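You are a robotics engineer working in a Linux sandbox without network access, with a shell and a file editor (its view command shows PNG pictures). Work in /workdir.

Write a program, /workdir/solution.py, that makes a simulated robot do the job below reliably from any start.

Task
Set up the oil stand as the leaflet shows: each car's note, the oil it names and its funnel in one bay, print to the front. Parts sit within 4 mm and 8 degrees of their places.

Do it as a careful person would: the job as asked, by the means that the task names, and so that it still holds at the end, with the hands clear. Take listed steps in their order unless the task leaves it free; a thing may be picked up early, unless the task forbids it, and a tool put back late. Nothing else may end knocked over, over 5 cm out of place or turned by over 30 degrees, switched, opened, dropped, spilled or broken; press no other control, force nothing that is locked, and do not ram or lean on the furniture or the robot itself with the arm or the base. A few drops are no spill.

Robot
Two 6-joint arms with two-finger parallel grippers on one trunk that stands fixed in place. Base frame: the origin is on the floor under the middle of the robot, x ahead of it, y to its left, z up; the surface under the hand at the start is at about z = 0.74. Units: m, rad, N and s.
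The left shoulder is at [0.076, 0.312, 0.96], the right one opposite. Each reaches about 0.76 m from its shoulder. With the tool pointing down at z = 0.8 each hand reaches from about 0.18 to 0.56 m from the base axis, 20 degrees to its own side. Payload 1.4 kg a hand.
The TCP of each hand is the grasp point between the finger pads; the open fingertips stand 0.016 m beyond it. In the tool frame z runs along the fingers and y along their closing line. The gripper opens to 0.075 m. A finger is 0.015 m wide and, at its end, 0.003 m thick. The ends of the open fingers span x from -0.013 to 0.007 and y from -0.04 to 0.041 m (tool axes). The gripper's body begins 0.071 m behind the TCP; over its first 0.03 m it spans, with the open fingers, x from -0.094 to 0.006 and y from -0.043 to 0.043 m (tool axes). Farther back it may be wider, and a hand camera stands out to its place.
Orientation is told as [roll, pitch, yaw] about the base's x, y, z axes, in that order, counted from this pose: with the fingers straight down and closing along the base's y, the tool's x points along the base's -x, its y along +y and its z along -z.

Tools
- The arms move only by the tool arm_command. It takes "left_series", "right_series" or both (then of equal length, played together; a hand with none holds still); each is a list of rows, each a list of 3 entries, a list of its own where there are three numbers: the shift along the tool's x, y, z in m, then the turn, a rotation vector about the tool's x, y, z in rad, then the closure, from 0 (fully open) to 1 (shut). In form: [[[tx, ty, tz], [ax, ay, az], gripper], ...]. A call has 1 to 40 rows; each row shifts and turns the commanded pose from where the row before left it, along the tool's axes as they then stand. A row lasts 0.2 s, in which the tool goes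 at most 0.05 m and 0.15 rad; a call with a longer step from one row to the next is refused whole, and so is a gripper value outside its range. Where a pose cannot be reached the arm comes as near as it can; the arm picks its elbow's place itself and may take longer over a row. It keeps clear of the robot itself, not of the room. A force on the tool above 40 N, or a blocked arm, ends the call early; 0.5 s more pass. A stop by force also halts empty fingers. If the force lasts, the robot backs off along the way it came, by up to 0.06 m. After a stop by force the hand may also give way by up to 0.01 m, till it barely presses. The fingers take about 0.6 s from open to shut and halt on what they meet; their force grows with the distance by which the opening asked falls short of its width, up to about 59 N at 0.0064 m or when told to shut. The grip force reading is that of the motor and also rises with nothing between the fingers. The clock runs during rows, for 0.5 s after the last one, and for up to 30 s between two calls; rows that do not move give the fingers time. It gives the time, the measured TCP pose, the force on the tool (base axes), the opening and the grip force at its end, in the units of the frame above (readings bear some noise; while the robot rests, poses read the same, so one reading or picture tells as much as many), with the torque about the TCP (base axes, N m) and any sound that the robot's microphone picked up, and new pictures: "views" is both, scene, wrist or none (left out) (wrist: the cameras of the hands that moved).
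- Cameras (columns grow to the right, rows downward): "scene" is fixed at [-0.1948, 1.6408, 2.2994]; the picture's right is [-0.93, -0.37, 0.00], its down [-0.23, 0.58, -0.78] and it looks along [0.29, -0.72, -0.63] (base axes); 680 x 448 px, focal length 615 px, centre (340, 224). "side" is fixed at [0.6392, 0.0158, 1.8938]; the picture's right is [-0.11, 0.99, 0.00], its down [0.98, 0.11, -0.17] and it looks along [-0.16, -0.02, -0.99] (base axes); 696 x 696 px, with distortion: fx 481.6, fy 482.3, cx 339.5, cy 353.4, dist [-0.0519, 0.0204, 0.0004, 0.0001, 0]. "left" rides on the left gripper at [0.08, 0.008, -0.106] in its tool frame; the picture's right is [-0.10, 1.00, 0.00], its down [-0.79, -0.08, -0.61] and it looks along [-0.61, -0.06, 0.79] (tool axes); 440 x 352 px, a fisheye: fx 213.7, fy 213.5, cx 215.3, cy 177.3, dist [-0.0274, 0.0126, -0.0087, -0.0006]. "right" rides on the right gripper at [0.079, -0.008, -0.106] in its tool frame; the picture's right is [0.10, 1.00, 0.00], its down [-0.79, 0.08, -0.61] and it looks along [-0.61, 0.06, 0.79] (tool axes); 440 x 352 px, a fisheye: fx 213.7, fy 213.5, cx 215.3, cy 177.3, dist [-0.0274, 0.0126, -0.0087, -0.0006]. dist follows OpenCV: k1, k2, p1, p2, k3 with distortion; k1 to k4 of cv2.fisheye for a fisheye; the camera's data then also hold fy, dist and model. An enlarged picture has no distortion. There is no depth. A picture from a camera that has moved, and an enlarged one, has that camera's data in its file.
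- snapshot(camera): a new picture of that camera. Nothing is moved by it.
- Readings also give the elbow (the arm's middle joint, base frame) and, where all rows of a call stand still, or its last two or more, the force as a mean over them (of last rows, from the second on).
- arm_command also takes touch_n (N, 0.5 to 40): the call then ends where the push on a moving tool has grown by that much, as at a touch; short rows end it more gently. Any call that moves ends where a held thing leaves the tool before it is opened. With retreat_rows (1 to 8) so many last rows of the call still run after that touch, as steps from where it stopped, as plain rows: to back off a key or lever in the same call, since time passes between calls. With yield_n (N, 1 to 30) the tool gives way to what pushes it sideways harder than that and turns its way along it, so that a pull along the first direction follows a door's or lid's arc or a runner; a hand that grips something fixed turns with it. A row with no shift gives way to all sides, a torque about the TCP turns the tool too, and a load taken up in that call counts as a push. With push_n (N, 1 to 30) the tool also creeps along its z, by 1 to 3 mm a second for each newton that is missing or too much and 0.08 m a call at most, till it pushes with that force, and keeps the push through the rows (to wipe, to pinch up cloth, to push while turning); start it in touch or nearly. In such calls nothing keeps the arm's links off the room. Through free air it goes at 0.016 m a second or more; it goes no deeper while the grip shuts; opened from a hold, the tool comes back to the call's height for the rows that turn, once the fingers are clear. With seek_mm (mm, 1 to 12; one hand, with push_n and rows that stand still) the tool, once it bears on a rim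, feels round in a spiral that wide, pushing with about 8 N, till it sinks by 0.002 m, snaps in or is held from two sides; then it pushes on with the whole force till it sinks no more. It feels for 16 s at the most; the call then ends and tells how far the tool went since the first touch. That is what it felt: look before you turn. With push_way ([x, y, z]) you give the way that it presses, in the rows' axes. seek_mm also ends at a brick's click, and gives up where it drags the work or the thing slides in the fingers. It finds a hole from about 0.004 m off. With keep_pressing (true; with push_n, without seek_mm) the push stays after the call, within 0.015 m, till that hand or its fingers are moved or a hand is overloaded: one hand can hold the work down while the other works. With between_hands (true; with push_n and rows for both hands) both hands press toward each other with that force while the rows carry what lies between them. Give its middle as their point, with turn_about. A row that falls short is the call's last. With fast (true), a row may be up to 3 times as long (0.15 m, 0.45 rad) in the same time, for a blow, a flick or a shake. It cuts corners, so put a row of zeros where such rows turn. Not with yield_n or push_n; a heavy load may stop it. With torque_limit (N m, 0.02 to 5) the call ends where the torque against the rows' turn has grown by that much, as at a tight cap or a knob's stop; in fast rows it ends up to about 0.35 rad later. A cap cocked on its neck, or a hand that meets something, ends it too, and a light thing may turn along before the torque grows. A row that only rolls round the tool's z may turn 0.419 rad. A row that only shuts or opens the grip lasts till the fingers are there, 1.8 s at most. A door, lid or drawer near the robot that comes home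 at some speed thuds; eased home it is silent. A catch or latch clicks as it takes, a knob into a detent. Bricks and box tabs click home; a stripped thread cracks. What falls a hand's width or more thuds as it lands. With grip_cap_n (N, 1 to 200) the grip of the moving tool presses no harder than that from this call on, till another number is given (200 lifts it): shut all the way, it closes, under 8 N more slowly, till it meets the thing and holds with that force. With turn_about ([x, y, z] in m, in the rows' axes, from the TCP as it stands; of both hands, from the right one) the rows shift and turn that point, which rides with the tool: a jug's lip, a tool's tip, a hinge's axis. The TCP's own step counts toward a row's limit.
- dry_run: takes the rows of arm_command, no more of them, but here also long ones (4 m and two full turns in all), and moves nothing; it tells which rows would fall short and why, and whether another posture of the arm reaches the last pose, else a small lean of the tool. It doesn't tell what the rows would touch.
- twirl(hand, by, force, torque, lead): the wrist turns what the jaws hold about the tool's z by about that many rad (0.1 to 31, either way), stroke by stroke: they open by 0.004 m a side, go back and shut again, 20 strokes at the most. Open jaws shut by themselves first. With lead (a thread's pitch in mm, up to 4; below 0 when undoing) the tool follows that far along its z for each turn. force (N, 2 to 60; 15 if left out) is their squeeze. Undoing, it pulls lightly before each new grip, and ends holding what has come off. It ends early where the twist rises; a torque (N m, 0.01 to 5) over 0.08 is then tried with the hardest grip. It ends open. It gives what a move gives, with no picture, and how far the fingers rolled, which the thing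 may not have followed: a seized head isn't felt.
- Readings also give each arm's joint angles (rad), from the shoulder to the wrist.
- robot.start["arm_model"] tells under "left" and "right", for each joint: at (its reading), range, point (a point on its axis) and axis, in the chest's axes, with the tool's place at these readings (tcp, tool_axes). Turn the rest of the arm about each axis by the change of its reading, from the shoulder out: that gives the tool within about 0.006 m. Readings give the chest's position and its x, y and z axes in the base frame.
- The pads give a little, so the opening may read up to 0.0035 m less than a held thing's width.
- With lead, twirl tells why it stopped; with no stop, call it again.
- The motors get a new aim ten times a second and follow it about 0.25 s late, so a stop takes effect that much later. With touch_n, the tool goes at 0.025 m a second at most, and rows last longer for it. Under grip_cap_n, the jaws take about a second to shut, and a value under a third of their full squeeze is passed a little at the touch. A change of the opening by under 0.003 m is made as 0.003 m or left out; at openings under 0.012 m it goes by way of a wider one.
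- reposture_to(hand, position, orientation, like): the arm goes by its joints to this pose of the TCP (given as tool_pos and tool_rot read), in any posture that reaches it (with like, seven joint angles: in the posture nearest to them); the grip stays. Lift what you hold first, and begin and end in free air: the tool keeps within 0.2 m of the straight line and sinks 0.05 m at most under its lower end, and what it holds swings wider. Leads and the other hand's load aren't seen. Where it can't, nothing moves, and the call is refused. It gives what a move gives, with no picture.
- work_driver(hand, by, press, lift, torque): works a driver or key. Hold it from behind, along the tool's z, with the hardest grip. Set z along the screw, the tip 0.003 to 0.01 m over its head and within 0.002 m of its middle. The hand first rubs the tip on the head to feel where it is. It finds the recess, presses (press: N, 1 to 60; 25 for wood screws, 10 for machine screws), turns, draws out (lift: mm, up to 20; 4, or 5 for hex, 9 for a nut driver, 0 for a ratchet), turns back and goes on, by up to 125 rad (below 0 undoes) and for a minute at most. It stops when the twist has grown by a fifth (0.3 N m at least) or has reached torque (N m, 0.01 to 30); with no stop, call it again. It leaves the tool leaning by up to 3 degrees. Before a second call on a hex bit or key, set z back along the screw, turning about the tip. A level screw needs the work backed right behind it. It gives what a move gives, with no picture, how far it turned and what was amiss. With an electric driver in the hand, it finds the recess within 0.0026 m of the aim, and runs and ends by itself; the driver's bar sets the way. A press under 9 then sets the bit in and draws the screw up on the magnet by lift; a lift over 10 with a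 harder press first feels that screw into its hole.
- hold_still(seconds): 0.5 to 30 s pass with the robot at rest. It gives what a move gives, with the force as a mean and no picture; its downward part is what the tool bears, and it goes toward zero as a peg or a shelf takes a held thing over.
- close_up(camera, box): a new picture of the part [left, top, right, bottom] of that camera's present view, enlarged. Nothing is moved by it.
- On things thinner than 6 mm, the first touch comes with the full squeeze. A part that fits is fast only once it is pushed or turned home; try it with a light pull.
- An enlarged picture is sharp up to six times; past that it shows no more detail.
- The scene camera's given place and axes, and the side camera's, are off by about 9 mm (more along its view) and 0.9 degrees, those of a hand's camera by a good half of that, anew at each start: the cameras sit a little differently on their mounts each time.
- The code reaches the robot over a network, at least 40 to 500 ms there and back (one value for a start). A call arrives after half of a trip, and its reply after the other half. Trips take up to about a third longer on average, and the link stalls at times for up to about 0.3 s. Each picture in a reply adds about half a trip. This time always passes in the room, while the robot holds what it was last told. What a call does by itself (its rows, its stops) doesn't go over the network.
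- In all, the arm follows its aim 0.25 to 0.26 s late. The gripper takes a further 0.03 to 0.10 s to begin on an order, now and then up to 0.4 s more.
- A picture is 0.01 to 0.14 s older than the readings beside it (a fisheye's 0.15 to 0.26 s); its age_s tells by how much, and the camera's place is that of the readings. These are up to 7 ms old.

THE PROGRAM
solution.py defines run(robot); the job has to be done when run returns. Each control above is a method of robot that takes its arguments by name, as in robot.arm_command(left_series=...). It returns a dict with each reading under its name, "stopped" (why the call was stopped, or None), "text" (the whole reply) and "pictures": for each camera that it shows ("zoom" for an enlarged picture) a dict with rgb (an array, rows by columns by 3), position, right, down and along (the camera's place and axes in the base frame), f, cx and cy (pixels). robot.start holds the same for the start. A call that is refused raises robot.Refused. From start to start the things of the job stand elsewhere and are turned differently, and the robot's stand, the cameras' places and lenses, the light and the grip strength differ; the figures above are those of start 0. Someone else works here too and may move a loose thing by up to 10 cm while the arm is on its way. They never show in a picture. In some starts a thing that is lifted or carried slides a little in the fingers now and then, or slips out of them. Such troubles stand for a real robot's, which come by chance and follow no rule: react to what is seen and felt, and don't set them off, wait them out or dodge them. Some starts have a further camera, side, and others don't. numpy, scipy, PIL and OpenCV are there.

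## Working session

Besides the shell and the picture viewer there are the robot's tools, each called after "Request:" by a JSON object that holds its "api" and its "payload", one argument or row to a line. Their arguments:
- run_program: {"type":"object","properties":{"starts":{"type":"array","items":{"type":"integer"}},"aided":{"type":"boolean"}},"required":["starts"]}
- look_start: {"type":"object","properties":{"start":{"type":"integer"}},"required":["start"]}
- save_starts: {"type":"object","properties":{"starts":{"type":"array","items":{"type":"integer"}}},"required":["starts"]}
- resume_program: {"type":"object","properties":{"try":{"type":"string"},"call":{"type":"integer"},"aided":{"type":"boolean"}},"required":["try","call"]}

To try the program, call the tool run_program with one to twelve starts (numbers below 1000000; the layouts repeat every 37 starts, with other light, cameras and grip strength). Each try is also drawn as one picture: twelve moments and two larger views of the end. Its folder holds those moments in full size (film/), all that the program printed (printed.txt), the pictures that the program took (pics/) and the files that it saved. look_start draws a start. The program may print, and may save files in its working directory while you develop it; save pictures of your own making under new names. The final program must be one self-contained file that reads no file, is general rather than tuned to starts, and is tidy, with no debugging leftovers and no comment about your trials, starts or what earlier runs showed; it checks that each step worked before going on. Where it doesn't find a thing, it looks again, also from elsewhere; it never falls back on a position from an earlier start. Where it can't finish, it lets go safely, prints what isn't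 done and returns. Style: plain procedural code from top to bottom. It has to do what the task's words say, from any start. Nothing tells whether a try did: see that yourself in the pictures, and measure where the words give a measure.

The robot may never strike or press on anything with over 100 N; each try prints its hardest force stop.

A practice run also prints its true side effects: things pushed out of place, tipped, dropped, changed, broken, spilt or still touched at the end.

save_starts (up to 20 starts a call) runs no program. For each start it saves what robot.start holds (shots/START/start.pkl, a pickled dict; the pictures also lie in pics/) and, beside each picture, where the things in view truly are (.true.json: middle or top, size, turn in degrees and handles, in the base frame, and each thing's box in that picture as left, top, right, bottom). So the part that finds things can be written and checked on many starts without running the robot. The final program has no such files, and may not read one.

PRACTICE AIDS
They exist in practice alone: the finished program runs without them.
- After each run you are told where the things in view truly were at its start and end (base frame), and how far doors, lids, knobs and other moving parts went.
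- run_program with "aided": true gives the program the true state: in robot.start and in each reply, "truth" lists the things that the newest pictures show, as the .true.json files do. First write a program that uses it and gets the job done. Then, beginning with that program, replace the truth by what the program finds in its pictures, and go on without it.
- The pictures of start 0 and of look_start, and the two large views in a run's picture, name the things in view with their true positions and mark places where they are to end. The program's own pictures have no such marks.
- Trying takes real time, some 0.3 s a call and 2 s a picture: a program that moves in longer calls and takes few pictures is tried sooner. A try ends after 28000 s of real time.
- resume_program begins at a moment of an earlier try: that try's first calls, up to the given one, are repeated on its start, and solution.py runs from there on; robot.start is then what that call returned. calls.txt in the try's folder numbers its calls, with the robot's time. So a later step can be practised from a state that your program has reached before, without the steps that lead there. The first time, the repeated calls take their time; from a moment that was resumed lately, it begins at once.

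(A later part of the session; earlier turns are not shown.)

```bash
cd /workdir && cat p_vision.py p_calib.py
```

```text
# ---------------------------------------------------------------- pictures

TONE_TABLE = np.array([(ramps * 4)[:4] for ramps in RAMPS.values()], np.float32)


def to_pixels(pic, v):
    """Pixels of points given in a hand camera's frame."""
    r = np.maximum(np.hypot(v[..., 0], v[..., 1]), 1e-9)
    angle = np.arctan2(r, v[..., 2])
    a, k = np.minimum(angle, 1.3) ** 2, pic.dist
    scale = angle * (1 + a * (k[0] + a * (k[1] + a * (k[2] + a * k[3])))) / r
    return np.stack([v[..., i] * scale * pic.focal[i] + pic.centre[i] for i in (0, 1)], -1)


def project(pic, points):
    return to_pixels(pic, (points - pic.T[:3, 3]) @ pic.T[:3, :3])


def sample(image, uv):
    flat = uv.reshape(-1, uv.shape[-2], 2).astype(np.float32)
    parts = [cv2.remap(image, flat[i:i + 30000], None, cv2.INTER_LINEAR) for i in range(0, len(flat), 30000)]
    return np.concatenate(parts).reshape(uv.shape[:-1] + image.shape[2:]).astype(np.float32)


def tone_of(pic, colours, tones):
    """How much each colour is of the tone beside it."""
    r, g, b = np.moveaxis(np.log(colours / pic.bench + 0.05), -1, 0)
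    return np.minimum.reduce([(r - g) * ramp[..., 0] + (b - g) * ramp[..., 1] + g * ramp[..., 2] + ramp[..., 3]
                              for ramp in np.moveaxis(TONE_TABLE[tones.astype(int)], -2, 0)])


def new_picture(raw):
    """A picture with its lens. Its `free` pixels are those that show the room."""
    rgb = cv2.GaussianBlur(np.asarray(raw["rgb"], np.uint8), (0, 0), 0.7)
    pic = SimpleNamespace(rgb=rgb, dist=[float(k) for k in raw["dist"]], focal=(raw["f"], raw["fy"]),
                          centre=(raw["cx"] - 0.5, raw["cy"] - 0.5), free=np.zeros(rgb.shape[:2], np.uint8))
    v, u = np.indices(pic.free.shape)
    pic.free[2:-2, 2:-2] = (np.hypot(u - raw["cx"], v - raw["cy"]) < 1.04 * raw["f"])[2:-2, 2:-2]
    return pic


def blot(pic, hulls, brush=7):
    """The picture without what these hulls of points cover."""
    cover = np.zeros_like(pic.free)
    for points in hulls:
        cv2.fillConvexPoly(cover, cv2.convexHull(np.round(project(pic, points)).astype(np.int32)), 1)
    return SimpleNamespace(**{**vars(pic), "free": pic.free * (1 - cv2.dilate(cover, np.ones((brush, brush), np.uint8)))})


def blocked(points, eye, bodies, grow=0.0):
    """Which points lie, seen from the eye, behind one of the bodies (pairs of pose and solids)."""
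    hidden = np.zeros(len(points), bool)
    for T, solids in bodies:
        p, e = apply(inv(T), points), apply(inv(T), eye.reshape(-1, 3))
        ray = unit(e - p) + 1e-12
        start = (p + 0.002 * ray)[:, None] - solids[:, :3]
        half = solids[:, 3:6] + grow
        a, b = (-half - start) / ray[:, None], (half - start) / ray[:, None]
        enter, leave = np.minimum(a, b).max(-1), np.maximum(a, b).min(-1)
        hidden |= ((leave > np.maximum(enter, 0)) & (enter < np.linalg.norm(e - p, axis=1)[:, None])).any(1)
    return hidden


def likeness(pics, tints, poses, others=(), least_share=1.0):
    """For each pose, how well the marks agree with the pictures: up to 1, about 0 for no such thing.

    Marks that no picture shows count as undecided, as far as fewer than the least share of them are shown."""
    scores, weights = [], tints[:, 4]
    for some in np.array_split(poses, 1 + len(poses) * len(tints) // 100000):
        points, (total, seen) = apply(some, tints[:, :3]).astype(np.float32), np.zeros((2, len(some), len(tints)))
        for pic in pics:
            uv = project(pic, points)
            free = sample(pic.free, uv) * ~blocked(points[0], pic.T[:3, 3], others)
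            total = total + free * (np.clip(tone_of(pic, sample(pic.rgb, uv), tints[:, 3]), 0, 1) - 0.5)
            seen = seen + free
        needed = np.maximum(seen, np.clip(len(pics), 1, 2))
        scores.append((total / needed) @ weights / np.maximum((seen / needed) @ np.abs(weights) / np.abs(weights).sum(), least_share))
    return np.concatenate(scores)


def home_in(pics, tints, T, spread, about=None, count=300):
    """The pose near T, within about `spread` in the frame `about`, where the marks agree best."""
    about = T if about is None else about
    own, mean, root = inv(about) @ T, np.zeros(6), np.eye(6)
    for _ in range(7):
        x = mean + RANDOM.normal(size=(count, 6)) @ root
        score = likeness(pics, tints, about @ step(x * spread) @ own) - 0.01 * (x ** 2).sum(1)
        best = x[np.argsort(-score)[:24]]
        mean, root = best.mean(0), np.linalg.cholesky(1.3 * np.cov(best.T) + 1e-4 * np.eye(6)).T
    return about @ step(mean * spread) @ own


def seen_edges(pic, form, T, others):
    """The edges of a shape that a picture should show: points, pixels, outward normals, tones."""
    eye = pic.T[:3, 3]
    E = form["edges"]
    view = unit(apply(inv(T), eye[None]) - E[:, :3])
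    front, back = (E[:, 9:12] * view).sum(1), (E[:, 12:15] * view).sum(1)
    E = moved(E[(front > 0.2 * (back == 0)) & (back <= 0)], T)
    plane = np.cross(E[:, 3:6], unit(eye - E[:, :3]))
    uv = project(pic, E[:, :3])
    keep = np.linalg.norm(plane, axis=1) > 0.45
    if keep.any():
        keep &= sample(pic.free, uv[None])[0] > 0
    keep[keep] = ~blocked(E[keep, :3], eye, others, 0.0015)
    if form.get("hides_itself"):
        keep[keep] = ~blocked(E[keep, :3], eye, [(T, form["solids"])], -0.0005)
    E, plane, uv = E[keep], plane[keep], uv[keep]
    normal = unit(project(pic, E[:, :3] + 1e-4 * E[:, 3:6]) - uv)[:, ::-1] * (1, -1)
    outward = plane * np.sign((plane * E[:, 6:9]).sum(1))[:, None]
    normal *= np.sign(((project(pic, E[:, :3] + 1e-4 * outward) - uv) * normal).sum(1))[:, None]
    return E[:, :3], uv, normal, E[:, 15]


def find_edges(pic, uv, normal, tones, reach):
    """Along each normal: how far off the likeliest edge of the right colour is, and how clear it is."""
    t = np.arange(-reach - 2.0, reach + 2.1, 0.5 if reach < 6 else 1.0)
    gap = int(round(1 / (t[1] - t[0])))
    line = uv[:, None] + t[:, None] * normal[:, None]
    side = (normal[:, ::-1] * (1, -1))[:, None]
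    colour = sum(sample(pic.rgb, line + s * side) for s in (-1, 0, 1)) / 3
    tone = tone_of(pic, colour, tones[:, None])
    middle = slice(2 * gap, -2 * gap)
    slope = np.linalg.norm(colour[:, 3 * gap:-gap] - colour[:, gap:-3 * gap], axis=-1)
    clear = np.clip(tone[:, :-4 * gap] - tone[:, 4 * gap:], 0, 1) * np.clip((slope - 3) / 12, 0, 1)
    clear *= sample(pic.free, line[:, middle])
    clear[:, 1:-1] *= (slope[:, 1:-1] >= slope[:, 2:]) & (slope[:, 1:-1] >= slope[:, :-2])
    t = t[middle]
    k = 1 + (clear * np.exp(-(t / reach) ** 2))[:, 1:-1].argmax(1)
    rows = np.arange(len(k))
    a, b, c = slope[rows, k - 1], slope[rows, k], slope[rows, k + 1]
    return t[k] + np.clip(0.5 * (a - c) / np.minimum(a - 2 * b + c, -1e-6), -1, 1) / gap, clear[rows, k]


def fit(pics, form, T, spread, about=None, others=(), reaches=(6, 4, 3, 2, 2)):
    """Lay a shape's edges on those in the pictures. It may move by about `spread` in the frame `about`.

    Gives the pose, the share of its edges that were met, their number, and the information matrix."""
    about = T if about is None else about
    own, x = inv(about) @ T, np.zeros(6)
    for reach in reaches:
        frame, found = about @ step(x * spread), []
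        for pic in pics:
            points, uv, normal, tones = seen_edges(pic, form, frame @ own, others)
            if len(points):
                offset, clear = find_edges(pic, uv, normal, tones, reach)
                found.append((pic, apply(inv(frame), points), uv + offset[:, None] * normal, normal, clear))
        if sum(len(f[1]) for f in found) < 8:
            return SimpleNamespace(T=T, met=0.0, count=0, info=np.zeros((6, 6)))
        clear = np.concatenate([f[4] for f in found])
        for width in (1.0, 0.7, 0.5):
            trials = about @ step((x + np.vstack([np.zeros(6), 1e-3 * np.eye(6)])) * spread)
            miss = np.hstack([((project(pic, apply(trials, points)) - goal) * normal).sum(-1)
                              for pic, points, goal, normal, _ in found])
            J = (miss[1:] - miss[0]).T * 1e3
            weight = clear / (1 + (miss[0] / (width * max(reach - 0.7, 1))) ** 2) ** 2
            weight *= min(1, 80 / max(weight.sum(), 1)) / (0.3 * reach) ** 2
            H = J.T @ (J * weight[:, None])
            x -= np.linalg.solve(H + np.eye(6), J.T @ (weight * miss[0]) + x)
    met = np.minimum(2 * clear, 1) * np.exp(-(miss[0] / 1.2) ** 2)
    return SimpleNamespace(T=about @ step(x * spread) @ own, met=met.mean(), count=len(met), info=H / np.outer(spread, spread))


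# ---------------------------------------------------------------- where the hands truly are
# The joint readings are off by some degrees. Every picture of the stand tells where the hand truly
# was, and a model of the arm (place of its base, joint offsets, slack at the tool) is fitted to that.

AHEAD = vec(0.48, 0.0, 0.74)
MODEL_SPREAD = vec(0.08, 0.1, 0.01, 0.005, 0.005, 0.05, 0.02, 0.02, 0.02, 0.055, 0.045, 0.035,
                   0.0007, 0.0007, 0.0007, 0.005, 0.005, 0.005)
MODEL_SLACK = vec(0.0007, 0.0007, 0.0007, 0.003, 0.003, 0.003)
STAND, BENCH_SPOTS = stand_shape(), dots(np.arange(-0.26, 0.17, 0.01), np.arange(-0.3, 0.3, 0.01), [0])


def new_arm(start, hand):
    raw = start["pictures"][hand]
    U, _, V = np.linalg.svd(np.c_[raw["right"], raw["down"], raw["along"]])
    aim = read_pose(start, hand)
    return SimpleNamespace(hand=hand, aim=aim, q=read_joints(start, hand), closure=0.0, width=start[hand + "_gripper_width"],
                           mount=inv(aim) @ pose(U @ V, raw["position"]), mounts=[], model=np.zeros(18), sightings=[],
                           bias=np.eye(4), sag=np.zeros(6), held=None)


def base_of(model):
    return step(model[..., :6]) @ shift(-AHEAD)


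def modelled(hand, model, q):
    return base_of(model) @ forward(hand, q + model[..., 6:12]) @ step(model[..., 12:])


def tool_at(arm, q):
    """The tool's true pose at these joint readings."""
    return arm.bias @ modelled(arm.hand, arm.model, q)


def joints_for(arm, T):
    """The readings at which the tool is truly at T, and how far they stay within the joints' ranges."""
    q, room = inverse(arm.hand, inv(arm.bias @ base_of(arm.model)) @ T @ inv(step(arm.model[12:])))
    q = q - arm.model[6:12]
    return q, np.minimum(room, np.minimum(q - LOW, HIGH - q).min(-1))


def refit_model(arm):
    q, seen, root = (np.array(column) for column in zip(*arm.sightings))
    x = arm.model / MODEL_SPREAD
    for width in (30, 10, 5, 4):
        models = (x + np.vstack([np.zeros(18), 1e-3 * np.eye(18)])) * MODEL_SPREAD
        miss = (root @ unstep(inv(seen) @ modelled(arm.hand, models[:, None], q))[..., None])[..., 0]
        miss = (miss / np.sqrt(1 + (miss[0] ** 2).sum(1) / width ** 2)[:, None]).reshape(19, -1)
        J = (miss[1:] - miss[0]).T * 1e3
        x -= np.linalg.solve(J.T @ J + np.eye(18), J.T @ miss[0] + x)
    arm.model = x * MODEL_SPREAD


def place_picture(arm, pic, tool):
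    """Give a picture the tool's pose, and read the bench's colour from it."""
    pic.tool, pic.T = tool, tool @ arm.mount
    uv = project(pic, BENCH_SPOTS[(np.abs(BENCH_SPOTS[:, :2]) > (0.09, 0.14)).any(1)])[None]
    colours = sample(pic.rgb, uv)[sample(pic.free, uv) > 0]
    if len(colours) > 30:
        arm.bench = np.maximum(np.median(colours, 0), 10)
    pic.bench = arm.bench


def fit_mount(arm, pic):
    """Correct the camera's place on the hand by the outlines of the fingers."""
    form, spread = finger_shape(arm.width), vec(0.006, 0.006, 0.006, 0.008, 0.008, 0.008)
    T = pic.tool
    if not arm.mounts:
        T = home_in([pic], form["marks"], T, spread * vec(1, 1, 1, 0, 0, 0), pic.T, 600)
    found = fit([pic], form, T, spread, T @ inv(pic.tool) @ pic.T, reaches=(5, 4, 3, 2, 2, 2))
    if found.met > 0.6:
        arm.mounts.append(inv(found.T) @ pic.T)
        mount = arm.mount @ step(unstep(inv(arm.mount) @ np.array(arm.mounts)).mean(0))
        arm.sightings = [(q, seen @ arm.mount @ inv(mount), root) for q, seen, root in arm.sightings]
        arm.mount = mount


def sight_stand(arm, pic, others):
    """Find the stand in a picture, and let the arm's model learn from it."""
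    def trial(T, spread, reaches):
        found = fit([pic], STAND, T, spread, pic.tool, others, reaches)
        return found if found.count > 40 else SimpleNamespace(met=0.0)
    near, far = vec(0.004, 0.004, 0.004, 0.02, 0.02, 0.02), vec(0.012, 0.012, 0.012, 0.06, 0.06, 0.06)
    wide = vec(0.06, 0.08, 0.01, 0.04, 0.04, 0.1) / (1 + min(len(arm.sightings), 4))
    found = trial(np.eye(4), near, (6, 4, 3, 2, 2))
    for _ in range(2 if arm.sightings else 5):
        if found.met < 0.58 and (found.met < 0.45 or len(arm.sightings) < 4):
            T = home_in([pic], STAND["marks"], np.eye(4), wide, count=1000)
            found = max(found, trial(T, far, (8, 6, 5, 4, 3, 3, 2, 2)), key=lambda f: f.met)
    pic.met = found.met
    if found.met > 0.42:
        pic.seen = inv(found.T) @ pic.T
        pic.info = np.linalg.inv(np.linalg.inv(found.info + 1e-3 * np.eye(6)) + np.diag(MODEL_SLACK ** 2))
        arm.sightings.append((pic.q, pic.seen @ inv(arm.mount), np.linalg.cholesky(pic.info).T))
        refit_model(arm)


def best_tool(arm, pic):
    """Where the tool was for a picture, by the arm's model and the stand in that picture together."""
    tool = modelled(arm.hand, arm.model, pic.q)
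    if pic.seen is None:
        return tool
    return tool @ step(MODEL_SLACK ** 2 * (pic.info @ unstep(inv(tool) @ pic.seen @ inv(arm.mount))))
```

```bash
cd /workdir && cat p_plan.py p_move.py
```

```text
# ---------------------------------------------------------------- room and routes

FAR = 0.03
JOINT_WEIGHTS = vec(1, 1, 0.8, 0.5, 0.4, 0.3)
SURROUNDINGS = neighbours() + [(np.eye(4), STAND["solids"])]
CROSSBEAM = np.array([solid(25, 0, 798, 862, 141, 420), solid(-50, 0, 862, 1800, 45, 45, 45)])
UNSEEN = np.eye(4), np.array([solid(0, 0, 0, 150, 300, 450)])
LINK_BALLS = {2: vec(*[(0, 0, z, 52) for z in range(0, 220, 40)]) * MM,
              3: vec((0, -18, 0, 42), (0, 18, 0, 42), (0, 0, -35, 36)) * MM,
              4: vec(*[(x, 0, 0, 38) for x in (-42, -14, 14, 42)]) * MM}


def gaps(bodies, balls):
    """How far each ball (middle, radius) is from the nearest body, up to FAR."""
    flat = balls.reshape(-1, 4)
    gap = np.full(len(flat), FAR)
    for T, solids in bodies:
        p, reach = apply(inv(T), flat[:, :3]), flat[:, 3] + FAR
        near = np.arange(len(flat))
        for i in (2, 0, 1):
            low, high = (solids[:, i] - solids[:, 3 + i]).min(), (solids[:, i] + solids[:, 3 + i]).max()
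            near = near[np.abs(p[near, i] - (low + high) / 2) < (high - low) / 2 + reach[near]]
        dx, dy, dz = np.moveaxis(np.abs(p[near, None] - solids[:, :3]) - solids[:, 3:6] + solids[:, 6:] * (1, 1, 0), -1, 0)
        across = corner_gap(dx, dy) - solids[:, 6]
        gap[near] = np.minimum(gap[near], corner_gap(across, dz).min(1) - flat[near, 3])
    return gap.reshape(balls.shape[:-1])


def corner_gap(a, b):
    return np.hypot(np.maximum(a, 0), np.maximum(b, 0)) + np.minimum(np.maximum(a, b), 0)


def carried(T, balls):
    points = apply(T, balls[:, :3])
    return np.concatenate([points, np.broadcast_to(balls[:, 3:], points.shape[:-1] + (1,))], -1)


def skin_balls(thing, T=np.eye(4)):
    return np.insert(apply(T, thing.form["skin"]), 3, 0.0, axis=-1)


def arm_balls(arm, q, own):
    """The balls of the arm's links, the forearm's first, and then those given in the tool's frame."""
    frames = arm.bias @ base_of(arm.model) @ np.array(joint_frames(arm.hand, q + arm.model[6:12]))
    return np.concatenate([carried(frames[k], balls) for k, balls in LINK_BALLS.items()]
                          + [carried(frames[6] @ step(arm.model[12:]), own)], -2)


def own_balls(arm):
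    balls = hand_balls(arm.width)
    return np.vstack([balls, skin_balls(arm.held, arm.held.in_hand)]) if arm.held else balls


def room(arm, q, bodies, own):
    """The arm's clearances in each posture: from each of the bodies, and of the hand from its own forearm."""
    balls = arm_balls(arm, q, own)
    fore, hand = balls[..., None, :len(LINK_BALLS[2]), :], balls[..., np.flatnonzero(np.hypot(own[:, 0], own[:, 1]) > 0.055) - len(own), None, :]
    to_self = np.linalg.norm(fore[..., :3] - hand[..., :3], axis=-1) - fore[..., 3] - hand[..., 3] + 0.02
    return np.stack([gaps([body], balls).min(-1) for body in bodies] + [to_self.min((-1, -2), initial=FAR)], -1)


def bodies_of(job, *left_out):
    names = [t.name for t in left_out if t]
    return [(t.T, t.form["solids"]) for t in job.things.values() if t.T is not None and t.name not in names]


def trunk_pose(job):
    """The robot's base frame. The fingertips' readings tell it best."""
    offsets = [seen[:3, 3] - forward(arm.hand, q)[:3, 3] for arm in job.arms.values() for q, seen, _ in arm.sightings[:8]]
    return shift(np.mean(offsets, 0) if offsets else -AHEAD)


def scenery(job, *left_out):
    return SURROUNDINGS + [(job.trunk, CROSSBEAM)] + bodies_of(job, *left_out)


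def other_arm(job, arm):
    return next(other for other in job.arms.values() if other is not arm)


def arm_body(arm, margin=0.0, sinking=0.0):
    """An arm as a body, with a margin all round and room to sink."""
    balls = arm_balls(arm, arm.q, hand_balls(arm.width))
    balls = balls[balls[:, 3] > 0.016] + (0, 0, 0, margin)
    return np.eye(4), balls[:, (0, 1, 2, 3, 3, 3, 3)] + sinking / 2 * vec(0, 0, -1, 0, 0, 1, 0)


def obstacles(job, arm):
    other = other_arm(job, arm)
    return scenery(job, arm.held) + [arm_body(other, 0.03, 0.11 if other.held else 0)] + ([UNSEEN] if job.searching else [])


def between(a, b, grain=0.025):
    return np.linspace(a, b, 2 + int(np.abs(b - a).max() / grain))


def route(job, arm, goal):
    """Postures up to the goal, to each of which the arm can go straight by its joints, or None.

    The shortest chain through random postures is checked; a spot that is not free makes all ways near it dearer."""
    bodies, own = obstacles(job, arm), own_balls(arm)
    ends = np.array([arm.q, goal])
    end_tools, end_room = tool_at(arm, ends), room(arm, ends, bodies, own)
    up = arm.held.in_hand[:3, 2] if arm.held and arm.held.kind in UPRIGHT else None

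    def free(q):
        tools = tool_at(arm, q)
        far, angle = apart(tools[:, None, None], end_tools[:, None])
        needed = np.minimum(end_room + 0.3 * far, 0) + 0.7 * np.maximum(end_room, 0) - 0.001 + 0.06 * far + 0.006 * angle
        ok = (room(arm, q, bodies, own) > np.minimum(needed.min(1), 0.02)).all(1)
        return ok if up is None else ok & (tools[:, 2, :3] @ up > min(0.85, (end_tools[:, 2, :3] @ up).min() - 0.1))

    if free(between(*ends)).all():
        return [goal]
    for count, scatter in ((400, 1.0), (1500, 1.3), (2500, 1.8)):
        away = [shift(d * way) @ T for T in end_tools for d in (0.02, 0.04, 0.07, 0.11)
                for way in (Z, -T[:3, 2], unit(Z - T[:3, 2]), unit(Z - 2 * X))]
        line = tool_at(arm, ends[0] + np.clip(RANDOM.uniform(-0.3, 1.3, (count, 1)), 0, 1) * (ends[1] - ends[0]))
        noise = RANDOM.normal(size=(count, 6)) * vec(0.07, 0.07, 0.06, 0.25, 0.25, 0.35) * RANDOM.uniform(0.2, scatter, (count, 1))
        tools = pose(spin(noise[:, 3:])[:, :3, :3] @ line[:, :3, :3], line[:, :3, 3] + noise[:, :3] + (-0.02, 0, 0.08))
        q, slack = joints_for(arm, np.concatenate([away, tools]))
        nodes = np.vstack([ends, q[slack > 0.05][free(q[slack > 0.05])][:400]])
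        length = np.linalg.norm((nodes[:, None] - nodes) * JOINT_WEIGHTS, axis=-1)
        cost, checked = length + 0.12, np.zeros(length.shape, bool)
        for _ in range(count // 8):
            before = dijkstra(cost, indices=1, return_predecessors=True)[1]
            if before[0] < 0:
                break
            chain = [0]
            while chain[-1] != 1:
                chain.append(before[chain[-1]])
            for i, j in zip(chain, chain[1:]):
                q = between(nodes[i], nodes[j])
                bad = [] if checked[i, j] else q[~free(q)]
                checked[i, j] = checked[j, i] = True
                if len(bad):
                    far = np.linalg.norm((nodes - bad[len(bad) // 2]) * JOINT_WEIGHTS, axis=1)
                    cost += 0.15 * np.exp((length - far - far[:, None]) / 0.03) * ~checked
                    cost[i, j] = cost[j, i] = 0
                    break
            else:
                return list(nodes[chain[1:]])
    return None


def in_view(pic, cameras, points):
    """For cameras like the picture's at these poses: how well each point would show, from 0 to 1."""
    v = apply(inv(cameras), points)
    inner = cv2.erode(pic.free, np.ones((15, 15), np.uint8), borderValue=0)
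    return sample(inner, to_pixels(pic, v)) * np.minimum(0.2 / np.linalg.norm(v, axis=-1), 1)


def hidden_from(eyes, points, bodies):
    """For each eye, which of the points the bodies hide from it."""
    return blocked(np.tile(points, (len(eyes), 1)), np.repeat(eyes, len(points), 0), bodies).reshape(len(eyes), len(points))


def viewpoints(job, arm, points, screens, earlier, toward):
    """Postures, the best first, that show the points and the stand, and from other sides than earlier pictures.

    The points may be wanted from the side that they look toward."""
    eyes = points[RANDOM.integers(len(points), size=8000)] + RANDOM.normal(size=(8000, 3)) * (0.13, 0.13, 0)
    eyes[:, 2] = RANDOM.uniform(0.15, 0.42, 8000)
    facing = spin(RANDOM.normal(size=(8000, 3)) * (0.5, 0.5, 0)) @ turn(Z, RANDOM.uniform(-np.pi, np.pi, 8000))
    q, slack = joints_for(arm, shift(eyes) @ facing @ pose(DOWN) @ shift(-arm.mount[:3, 3]))
    q = q[slack > 0.12]
    cameras = tool_at(arm, q) @ arm.mount
    ways = unit(cameras[:, None, :3, 3] - points)
    worth = in_view(arm.pic, cameras, points) * np.clip(2 * ways[..., 2], 0, 1) * np.exp(2 * ways @ toward)
    for pic in earlier:
        alike = np.exp(3 * ((ways * unit(pic.T[:3, 3] - points)).sum(-1) - 1))
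        worth *= 1 - (0.3 + 0.7 * alike) * in_view(pic, pic.T, points)
    score = worth.mean(1) * (0.15 + (in_view(arm.pic, cameras, STAND["marks"][::4, :3]) > 0).mean(1) ** 2)
    for seen in arm.sightings[-8:]:
        score *= 1 - 0.5 * np.exp(-((q - seen[0]) ** 2).sum(1) / 0.7)
    score *= np.exp(-0.06 * np.abs(q - arm.q).sum(1))
    best = np.argsort(-score)[:600]
    best = best[room(arm, q[best], obstacles(job, arm), own_balls(arm)).min(1) > 0.025][:80]
    shown = (worth[best] * ~hidden_from(cameras[best, :3, 3], points, screens)).sum(1) / (worth[best].sum(1) + 1e-9)
    return q[best[np.argsort(-score[best] * shown ** 2)]]


# ---------------------------------------------------------------- moving and looking

PLAY, STIFFNESS = np.radians((0.2, 0.3, 0.2, 0.12, 0.22, 0.2)), vec(80, 80, 80, 10, 10, 10)
WEIGHT = {"tray": 1.6, "rail": 1.3, "funnel": 0.2, "bottle": 2.6, "note": 0.1}


class Setback(Exception):
    """A step did not work."""


def aimed_joints(arm):
    return inverse(arm.hand, arm.aim)[0]


def timed(arm, q, pace):
    """Tool poses, one for each row, along a close chain of postures, starting and ending gently."""
    T = forward(arm.hand, q)
    far, angle = apart(T[:-1], T[1:])
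    length = np.r_[0, np.cumsum(np.maximum.reduce([far / 0.045, angle / 0.14, np.abs(np.diff(q, axis=0)).max(1) / 0.16]))]
    t = np.linspace(0, 1, int(1.5 * length[-1] / pace) + 3)[1:]
    return forward(arm.hand, np.array([np.interp(t * t * (3 - 2 * t) * length[-1], length, joint) for joint in q.T]).T)


def send(job, arm, poses, **options):
    """Command the tool through these poses, as the robot reckons them. It takes rows to four decimals."""
    for i in range(0, len(poses), 40):
        aim, rows = arm.aim, []
        for T in poses[i:i + 40]:
            d = unstep(inv(aim) @ T).round(4)
            aim = aim @ step(d)
            rows.append([d[:3].tolist(), d[3:].tolist(), arm.closure])
        reply = job.robot.arm_command(**{arm.hand + "_series": rows}, **options)
        arm.aim, arm.q, arm.width = aim, read_joints(reply, arm.hand), reply[arm.hand + "_gripper_width"]
        if arm.held:
            arm.held.T = tool_at(arm, arm.q) @ arm.held.in_hand
        if reply["stopped"] or "out of reach" in reply["text"]:
            arm.aim = read_pose(reply, arm.hand)
            raise Setback(f"the {arm.hand} arm ended early: {reply['stopped'] or 'out of reach'}")
    return reply


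def give(arm, q):
    """How far the joints give under the held thing's weight."""
    if not arm.held:
        return 0.0
    frames = joint_frames(arm.hand, q + arm.model[6:12])
    middle = middle_of(arm.held, frames[6] @ arm.held.in_hand)
    levers = [np.cross(F[:, :3, axis], middle - F[:, :3, 3])[:, 2] for F, axis in zip(frames, (2, 1, 1, 1, 0, 2))]
    return -WEIGHT[arm.held.kind] * np.array(levers).T / STIFFNESS


def follow(job, arm, chains, pace, touching=False):
    """Go along close chains of postures. Each joint is led by its load, its friction's play and the sag seen so far."""
    aim, poses = aimed_joints(arm), []
    for chain in chains:
        lead = arm.sag - give(arm, chain) + PLAY * np.clip(np.gradient(chain, axis=0) * len(chain) / 0.002, -1, 1)
        aims = np.vstack([aim, np.clip(chain + lead, LOW, HIGH)[1:]])
        poses.append(timed(arm, aims, pace))
        aim = aims[-1]
    send(job, arm, np.concatenate(poses))
    if not touching:
        arm.sag = np.clip(arm.sag + 0.7 * (chain[-1] - arm.q + aim - (chain + lead)[-1]), -0.06, 0.06)


def swing(job, arm, postures):
    """Go straight by the joints from one posture to the next."""
    follow(job, arm, [between(a, b) for a, b in zip([arm.q, *postures], postures)], 0.6 if arm.held else 1.0)
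    arm.bias = np.eye(4)


def travel(job, arm, goal):
    """Go to a posture by a free route."""
    postures = route(job, arm, goal)
    if postures is None:
        raise Setback(f"no free way for the {arm.hand} arm")
    swing(job, arm, postures)


def parked_joints(arm):
    return vec(0.95 * SIDE[arm.hand], -0.2, 1.75, 1.4, 0, 0)


def is_parked(arm):
    return np.abs(arm.q - parked_joints(arm)).max() < 0.05


def park(job, arm):
    if not is_parked(arm):
        travel(job, arm, parked_joints(arm))


def nearest_joints(arm, T):
    """Readings for tool poses. Where a joint is at its end, the foot of the held thing is still kept in its place."""
    foot, aim = arm.held.in_hand if arm.held else np.eye(4), T
    for _ in range(4):
        q = np.clip(joints_for(arm, aim)[0], LOW + 0.015, HIGH - 0.015)
        aim = shift((T @ foot - tool_at(arm, q) @ foot)[..., :3, 3]) @ aim
    return q


def glide(job, arm, *stops, pace=0.35, touching=False):
    """Go in straight lines through true poses of the tool."""
    chains, t = [], np.linspace(0, 1, 12)[:, None]
    for here, stop in zip([tool_at(arm, arm.q), *stops], stops):
        turning = (here @ spin(t * rotvec(inv(here) @ stop)))[:, :3, :3]
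        chains.append(nearest_joints(arm, pose(turning, here[:3, 3] * (1 - t) + stop[:3, 3] * t)))
    follow(job, arm, chains, pace, touching)


def settle(job, arm, tool, way, points, tolerance):
    """Bring the tool to rest at a true pose, as judged at some points that belong to it.

    Each try comes in along the same way, so that the joints' friction acts alike in all of them."""
    goal = nearest_joints(arm, tool)
    back = nearest_joints(arm, shift(-0.008 * way) @ tool) - goal
    back += PLAY * np.sign(back)
    for _ in range(4):
        follow(job, arm, [between(arm.q, goal + back), between(goal + back, goal)], 0.35)
        miss = apply(tool_at(arm, arm.q) @ inv(tool_at(arm, goal)), points) - points
        if np.linalg.norm(miss * (1, 1, 0.5), axis=1).max() < tolerance:
            break


def look(job, arm):
    """Take a picture with the hand's camera, and learn from it where the hand truly is."""
    pic = new_picture(send(job, arm, [arm.aim], views="wrist")["pictures"][arm.hand])
    pic.hand, pic.q, pic.seen = arm.hand, arm.q, None
    place_picture(arm, pic, modelled(arm.hand, arm.model, arm.q))
    if len(arm.mounts) < 4 and not arm.held:
        fit_mount(arm, pic)
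        place_picture(arm, pic, pic.tool)
    arm.pic = pic = blot(pic, [apply(pic.tool, points) for points in hand_hulls(arm.width)])
    sight_stand(arm, pic, bodies_of(job))
    job.trunk = trunk_pose(job)
    place_picture(arm, pic, best_tool(arm, pic))
    arm.bias = pic.tool @ inv(modelled(arm.hand, arm.model, arm.q))
    if arm.held:
        arm.held.T = pic.tool @ arm.held.in_hand
    return pic


def look_at(job, arm, points, earlier, thing=None, toward=0 * Z):
    """Take a picture of the points, which may lie on a thing, from a new side."""
    other = other_arm(job, arm)
    if not other.held:
        park(job, other)
    for q in viewpoints(job, arm, points, scenery(job, thing) + [arm_body(other)], earlier, toward)[:5]:
        postures = route(job, arm, q)
        if postures:
            swing(job, arm, postures)
            return look(job, arm)
    raise Setback(f"no viewpoint for the {arm.hand} hand")


def rise(job, arm):
    """From wherever the hand starts, go up clear of the bench and out to its side."""
    above, slack = inverse(arm.hand, shift(max(1.0 - arm.aim[2, 3], 0) * Z) @ arm.aim)
    swing(job, arm, [above if slack > 0 else arm.q - vec(0, 0.45, 0, 0, 0, 0), parked_joints(arm)])


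def find_stand(job, arm):
    """Look ahead, and then to either side, until the hand's camera has seen the stand and the fingers."""
    side = SIDE[arm.hand]
    for x, y, lean in ((0.33, 0.1, 0.15), (0.3, 0.2, 0.3), (0.36, 0.0, 0.2), (0.27, 0.08, 0.0)):
        view = shift(vec(x, y * side, 1.02)) @ turn(Z, -0.3 * side) @ turn(Y, -lean - 0.15) @ pose(DOWN)
        swing(job, arm, [inverse(arm.hand, view)[0]])
        pic = look(job, arm)
        if arm.sightings and arm.mounts:
            return pic
    raise Setback(f"the {arm.hand} hand does not find the stand")
```

```bash
cd /workdir && cat p_find.py
```

```text
# ---------------------------------------------------------------- finding things

UPRIGHT = ("tray", "rail", "bottle")
SURE, CLEAR = 0.35, 0.45
LYING_FUNNEL = shift(vec(0, 0.1, 0.0044)) @ turn(X, np.pi / 2 - 0.165) @ turn(Z, np.pi)
LYING_NOTE = shift(vec(-24, 0, 1) * MM) @ turn(Y, np.pi / 2)
RACK_SLOTS = [shift(vec(x, 0, 4) * MM) for x in (-42, 0, 42)]


def new_things():
    """The parts in the leaflet's order with their places, and then the other loose things."""
    def thing(name, form, place=None, rest=np.eye(4)):
        goal = None if place is None else shift(vec(*place) * MM)
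        return SimpleNamespace(name=name, kind=name.split()[-1], form=form, goal=goal, rests=[rest],
                               T=None, in_hand=None, setbacks=[])
    things = [thing("drip tray", tray_shape(), (RAIL_X, 0, PLATE)), thing("funnel rail", rail_shape(), (RAIL_X, 0, POST_TOP))]
    things += [thing(f"{c} funnel", funnel_shape(c), (RAIL_X, y, 33), LYING_FUNNEL) for c, y in BAY.items()]
    things += [thing(f"{body} bottle", bottle_shape(body, c), (POCKET_X, y, PLATE))
               for body, (c, y) in zip(("grey", "blue", "green"), BAY.items())]
    things += [thing(f"{c} note", note_shape(c.replace("orange", "vivid")), (SLOT_X, y, PLATE), LYING_NOTE) for c, y in BAY.items()]
    things += [thing("note rack", rack_shape()), thing("red bottle", bottle_shape("red", "red"))]
    return {t.name: t for t in things}


def on_bench(points, margin=0.0):
    x, y = points[..., 0], points[..., 1]
    inside = np.minimum.reduce([x + 0.285, 0.325 - y, (0.46 + x - y) * 0.707, y + 0.42, 0.4 - x])
    return (inside > margin) & ((x < 0.2 - margin) | (np.abs(y + 0.01) > 0.21 + margin))


def bench_grid(pitch, height=0.0):
    points = dots(np.arange(-0.28, 0.33, pitch), np.arange(-0.42, 0.33, pitch), [height])
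    return points[on_bench(points)]


def middle_of(thing, T):
    return apply(T, thing.form["skin"].mean(0)[None])[..., 0, :]


def fitted(job, thing, pics, T, spread, about):
    """A thing's fit near T with its match, which tells how well edges and colours agree."""
    others = scenery(job, thing)
    found = fit(pics, thing.form, T, spread, about, others)
    colours = likeness(pics, thing.form["marks"], found.T[None], others[1:], 0.5)[0]
    found.match = found.met * min(found.count / 30, 1) * np.clip(colours / 0.6, 0, 1)
    return found


def refine(job, thing, pics, T, slide=0.004, swing=0.06):
    """Fit a thing that rests on something level."""
    return fitted(job, thing, pics, T, vec(slide, slide, 1e-4, 1e-3, 1e-3, swing), shift(middle_of(thing, T)))


def search(job, thing, pics, spots):
    """The best fit of a thing that lies on the bench over one of the spots."""
    tints, fits = thing.form["marks"], []
    spots = spots[gaps(scenery(job, thing)[1:], np.insert(spots + 0.005 * Z, 3, 0, axis=1)) > 0]
    for rest in thing.rests:
        core = tints[np.argsort(np.linalg.norm(apply(rest, tints[:, :3])[:, :2], axis=1) + (tints[:, 4] < 0))[:8]]
        near = spots[np.argsort(-likeness(pics, core, shift(spots) @ rest))[:220]]
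        poses = (shift(near)[:, None] @ turn(Z, np.arange(0, 2 * np.pi, np.pi / 15)) @ rest).reshape(-1, 4, 4)
        score = likeness(pics, tints[::len(tints) // 40 + 1], poses)
        for _ in range(3):
            T = poses[score.argmax()]
            score[np.linalg.norm(middle_of(thing, poses) - middle_of(thing, T), axis=1) < 0.03] = -1
            T = home_in(pics, tints, T, vec(0.007, 0.007, 0, 0, 0, 0.2), shift(middle_of(thing, T)), 120)
            fits.append(refine(job, thing, pics, T, 0.006, 0.3))
            if fits[-1].match > 0.45:
                break
    best = max(fits, key=lambda found: found.match)
    if thing.kind == "bottle":
        best = max((refine(job, thing, pics, best.T @ turn(Z, k * np.pi / 3), 0.004, 0.4) for k in range(6)),
                   key=lambda found: found.met + 0.03 * np.clip(print_votes(job, thing, pics, found.T), -2, 2))
    return best


def shown_tone(job, thing, pic, points, tone):
    """The tone at those of a thing's points that show in a picture."""
    uv = project(pic, points)[None]
    shown = (sample(pic.free, uv)[0] > 0) & ~blocked(points, pic.T[:3, 3], scenery(job, thing), 0.003)
    return tone_of(pic, sample(pic.rgb, uv)[0, shown], np.array(tone))


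def print_votes(job, thing, pics, T):
    """Evidence that a thing's print is where the pose T has it (above zero) or on its other side."""
    patch, votes = thing.form["print"], 0.0
    for pic in pics:
        for sign, face in ((1, T), (-1, T @ turn(Z, np.pi))):
            facing = -unit(pic.T[:3, 3] - apply(face, patch).mean(0)) @ face[:3, 0]
            bare = shown_tone(job, thing, pic, apply(face, patch), thing.form["marks"][0, 3])
            if facing > 0.25 and len(bare) > 12:
                votes += sign * facing * len(bare) / len(patch) * np.clip(1 - 2.5 * np.median(bare), -1, 1)
    return votes


def survey(job):
    """Pictures of the whole bench, taken by both hands."""
    pics, points = [], bench_grid(0.05, 0.03)
    for arm in job.arms.values():
        rise(job, arm)
    for arm in job.arms.values():
        park(job, other_arm(job, arm))
        pics.append(find_stand(job, arm))
        for _ in range(5):
            pics.append(look_at(job, arm, points[points[:, 1] * SIDE[arm.hand] > -0.12], pics))
    for pic in pics:
        place_picture(job.arms[pic.hand], pic, best_tool(job.arms[pic.hand], pic))
    return pics


def turned_to_tab(funnel, pics, T):
    """A funnel's pose, turned about its axis to where its colour shows beyond its rim; and how clearly it does."""
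    cones = [apply(T, np.vstack([hoop(*section, 4) for section in pair]) * MM) for pair in zip(FUNNEL, FUNNEL[1:])]
    poses = T @ turn(Z, np.radians(np.arange(0, 360, 1.5)))
    points, weights, score = apply(poses, TAB), np.where(np.abs(TAB[:, 0]) < 0.006, 1 / 15, -1 / 20), 0
    for pic in pics:
        uv, view = project(pic, points), pic.T[:3, 3] - points.mean((0, 1))
        tone = np.clip(tone_of(pic, sample(pic.rgb, uv), funnel.form["marks"][0, 3]), 0, 1)
        size = min(0.2 * abs(view @ T[:3, 2]) / (view @ view), 1)
        score += size * (tone * sample(blot(pic, cones, 1).free, uv)) @ weights
    score = sum(np.roll(score, k) for k in range(-3, 4)) / 7 * (points[:, :, 2].min(1) > 0)
    return poses[score.argmax()], score.max()


def in_stand(thing, T):
    return np.all(np.abs(middle_of(thing, T)[:2]) < (0.085, 0.135))


def first_good(fits):
    """The best of some fits, which are tried until one is good. The first has the benefit of the doubt."""
    best, merit = None, -1
    for found in fits:
        score = found.met ** 2 * found.match * (1.5 if best is None else 1)
        if score > merit:
            best, merit = found, score
        if best.met > 0.75 and best.match > SURE:
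            break
    return best


def measure(job, thing, pics, T):
    """Fit a thing that is at rest near T."""
    about, spread = shift(middle_of(thing, T)), vec(0.004, 0.004, 1e-4, 1e-3, 1e-3, 0.06)
    if in_stand(thing, T):
        spread = vec(0.003, 0.003, 0.003, 0.04, 0.04, 0.06)
    guesses = (home_in(pics, thing.form["marks"], T, k * spread, about) if k else T for k in (0, 1, 4))
    return first_good(fitted(job, thing, pics, guess, spread, about) for guess in guesses)


def fits_in_hand(job, thing, pics, tool):
    """Fits of a held thing: first as it sat in the fingers, then as if it had slid down or turned in them."""
    yield fitted(job, thing, pics, thing.T, vec(0.0015, 0.0004, 0.0015, 0.015, 0.04, 0.015), tool)
    spread = vec(0.004, 0.0006, 0.004, 0.02, 0.07, 0.02)
    loose = spread * vec(1, 1, 1, 3.5, 1, 3.5) if thing.kind in ("bottle", "funnel") else spread
    for drop, widening in ((0, 0), (0.004, 1), (0.012, 1), (0.008, 3), (0.02, 1)):
        about, T = shift(-drop * Z) @ [tool, thing.T]
        T = home_in(pics, thing.form["marks"], T, widening * spread, about) if widening else T
        yield fitted(job, thing, pics, fitted(job, thing, pics, T, loose, about).T, loose, about)


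def seat_fits(job, thing, pics):
    """The fits of a thing in the places that are made for it."""
    seats = [] if thing.goal is None else [thing.goal]
    if thing.kind == "note":
        seats += list(job.things["note rack"].T @ np.array(RACK_SLOTS))
    return [refine(job, thing, pics, T, 0.002, 0.02) for T in seats]


def facing(job, thing, pics, T):
    """A pose like T in which the thing's tab or print is on the side where it shows; and how clearly it does.

    Of the two like poses of a thing that has neither, it is the one nearer to its pose in the stand."""
    if thing.kind == "funnel":
        return turned_to_tab(thing, pics, T)
    if "print" in thing.form:
        votes = print_votes(job, thing, pics, T)
        return (T @ turn(Z, np.pi), -votes) if votes < -0.2 else (T, votes)
    return T @ turn(Z, np.pi * (T[0, 0] < 0)), 1.0


def find(job, thing, pics):
    """Find a thing in these pictures and, as long as that is not sure, in new ones from other sides."""
    pics, spots = list(pics), bench_grid(0.008)
    for looks in range(9):
        fits = [measure(job, thing, pics, thing.T)] if thing.T is not None else []
        if not (fits and fits[0].match > SURE):
            fits += [search(job, thing, pics, spots), *seat_fits(job, thing, pics)]
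        found = max(fits, key=lambda f: f.match)
        note("find", thing, found)
        job.searching, toward = found.match < SURE, 0 * Z
        if found.match > SURE / 2:
            points = apply(found.T, thing.form["skin"][::5])
            expected = thing.T is not None and np.linalg.norm(middle_of(thing, found.T) - middle_of(thing, thing.T)) < 0.004
            sure = not job.searching and (expected or sum(in_view(pic, pic.T, points).mean() for pic in pics) > 1 - 0.1 * looks)
            T, clear = facing(job, thing, pics, found.T)
            if thing.kind == "funnel":
                points, toward = apply(found.T, hoop(*disc(142, 38)) * MM), found.T[:3, 2]
            if sure and (clear > CLEAR - 0.05 * looks or expected and thing.kind in UPRIGHT):
                thing.T = measure(job, thing, pics, T).T if thing.kind == "funnel" else T
                return
        else:
            points = bench_grid(0.04, 0.03)
            if thing.T is not None and looks < 4:
                points = points[np.argsort(np.linalg.norm(points - middle_of(thing, thing.T), axis=1))[:25]]
        side = points[:, 1].mean() - job.trunk[1, 3] + (0.1 if looks % 2 else -0.1)
        pics.append(look_at(job, job.arms["left" if side > 0 else "right"], points, pics, thing, toward))
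    raise Setback(f"the {thing.name} is not to be found")


def find_all(job):
    pics, things = survey(job), job.things
    loose = [t for kind in ("bottle", "funnel", "rack", "rail", "tray") for t in things.values() if t.kind == kind]
    for thing in loose:
        found = search(job, thing, pics, bench_grid(0.008))
        thing.T = facing(job, thing, pics, found.T)[0] if found.match > SURE / 2 else None
    for thing in loose:
        if thing.T is not None or thing.name != "red bottle":
            find(job, thing, pics)
    for thing in things.values():
        if thing.kind == "note":
            found = max(seat_fits(job, thing, pics), key=lambda f: f.match)
            thing.T = facing(job, thing, pics, found.T)[0]
            if found.match < SURE / 3:
                find(job, thing, pics)
    job.pics = pics
```

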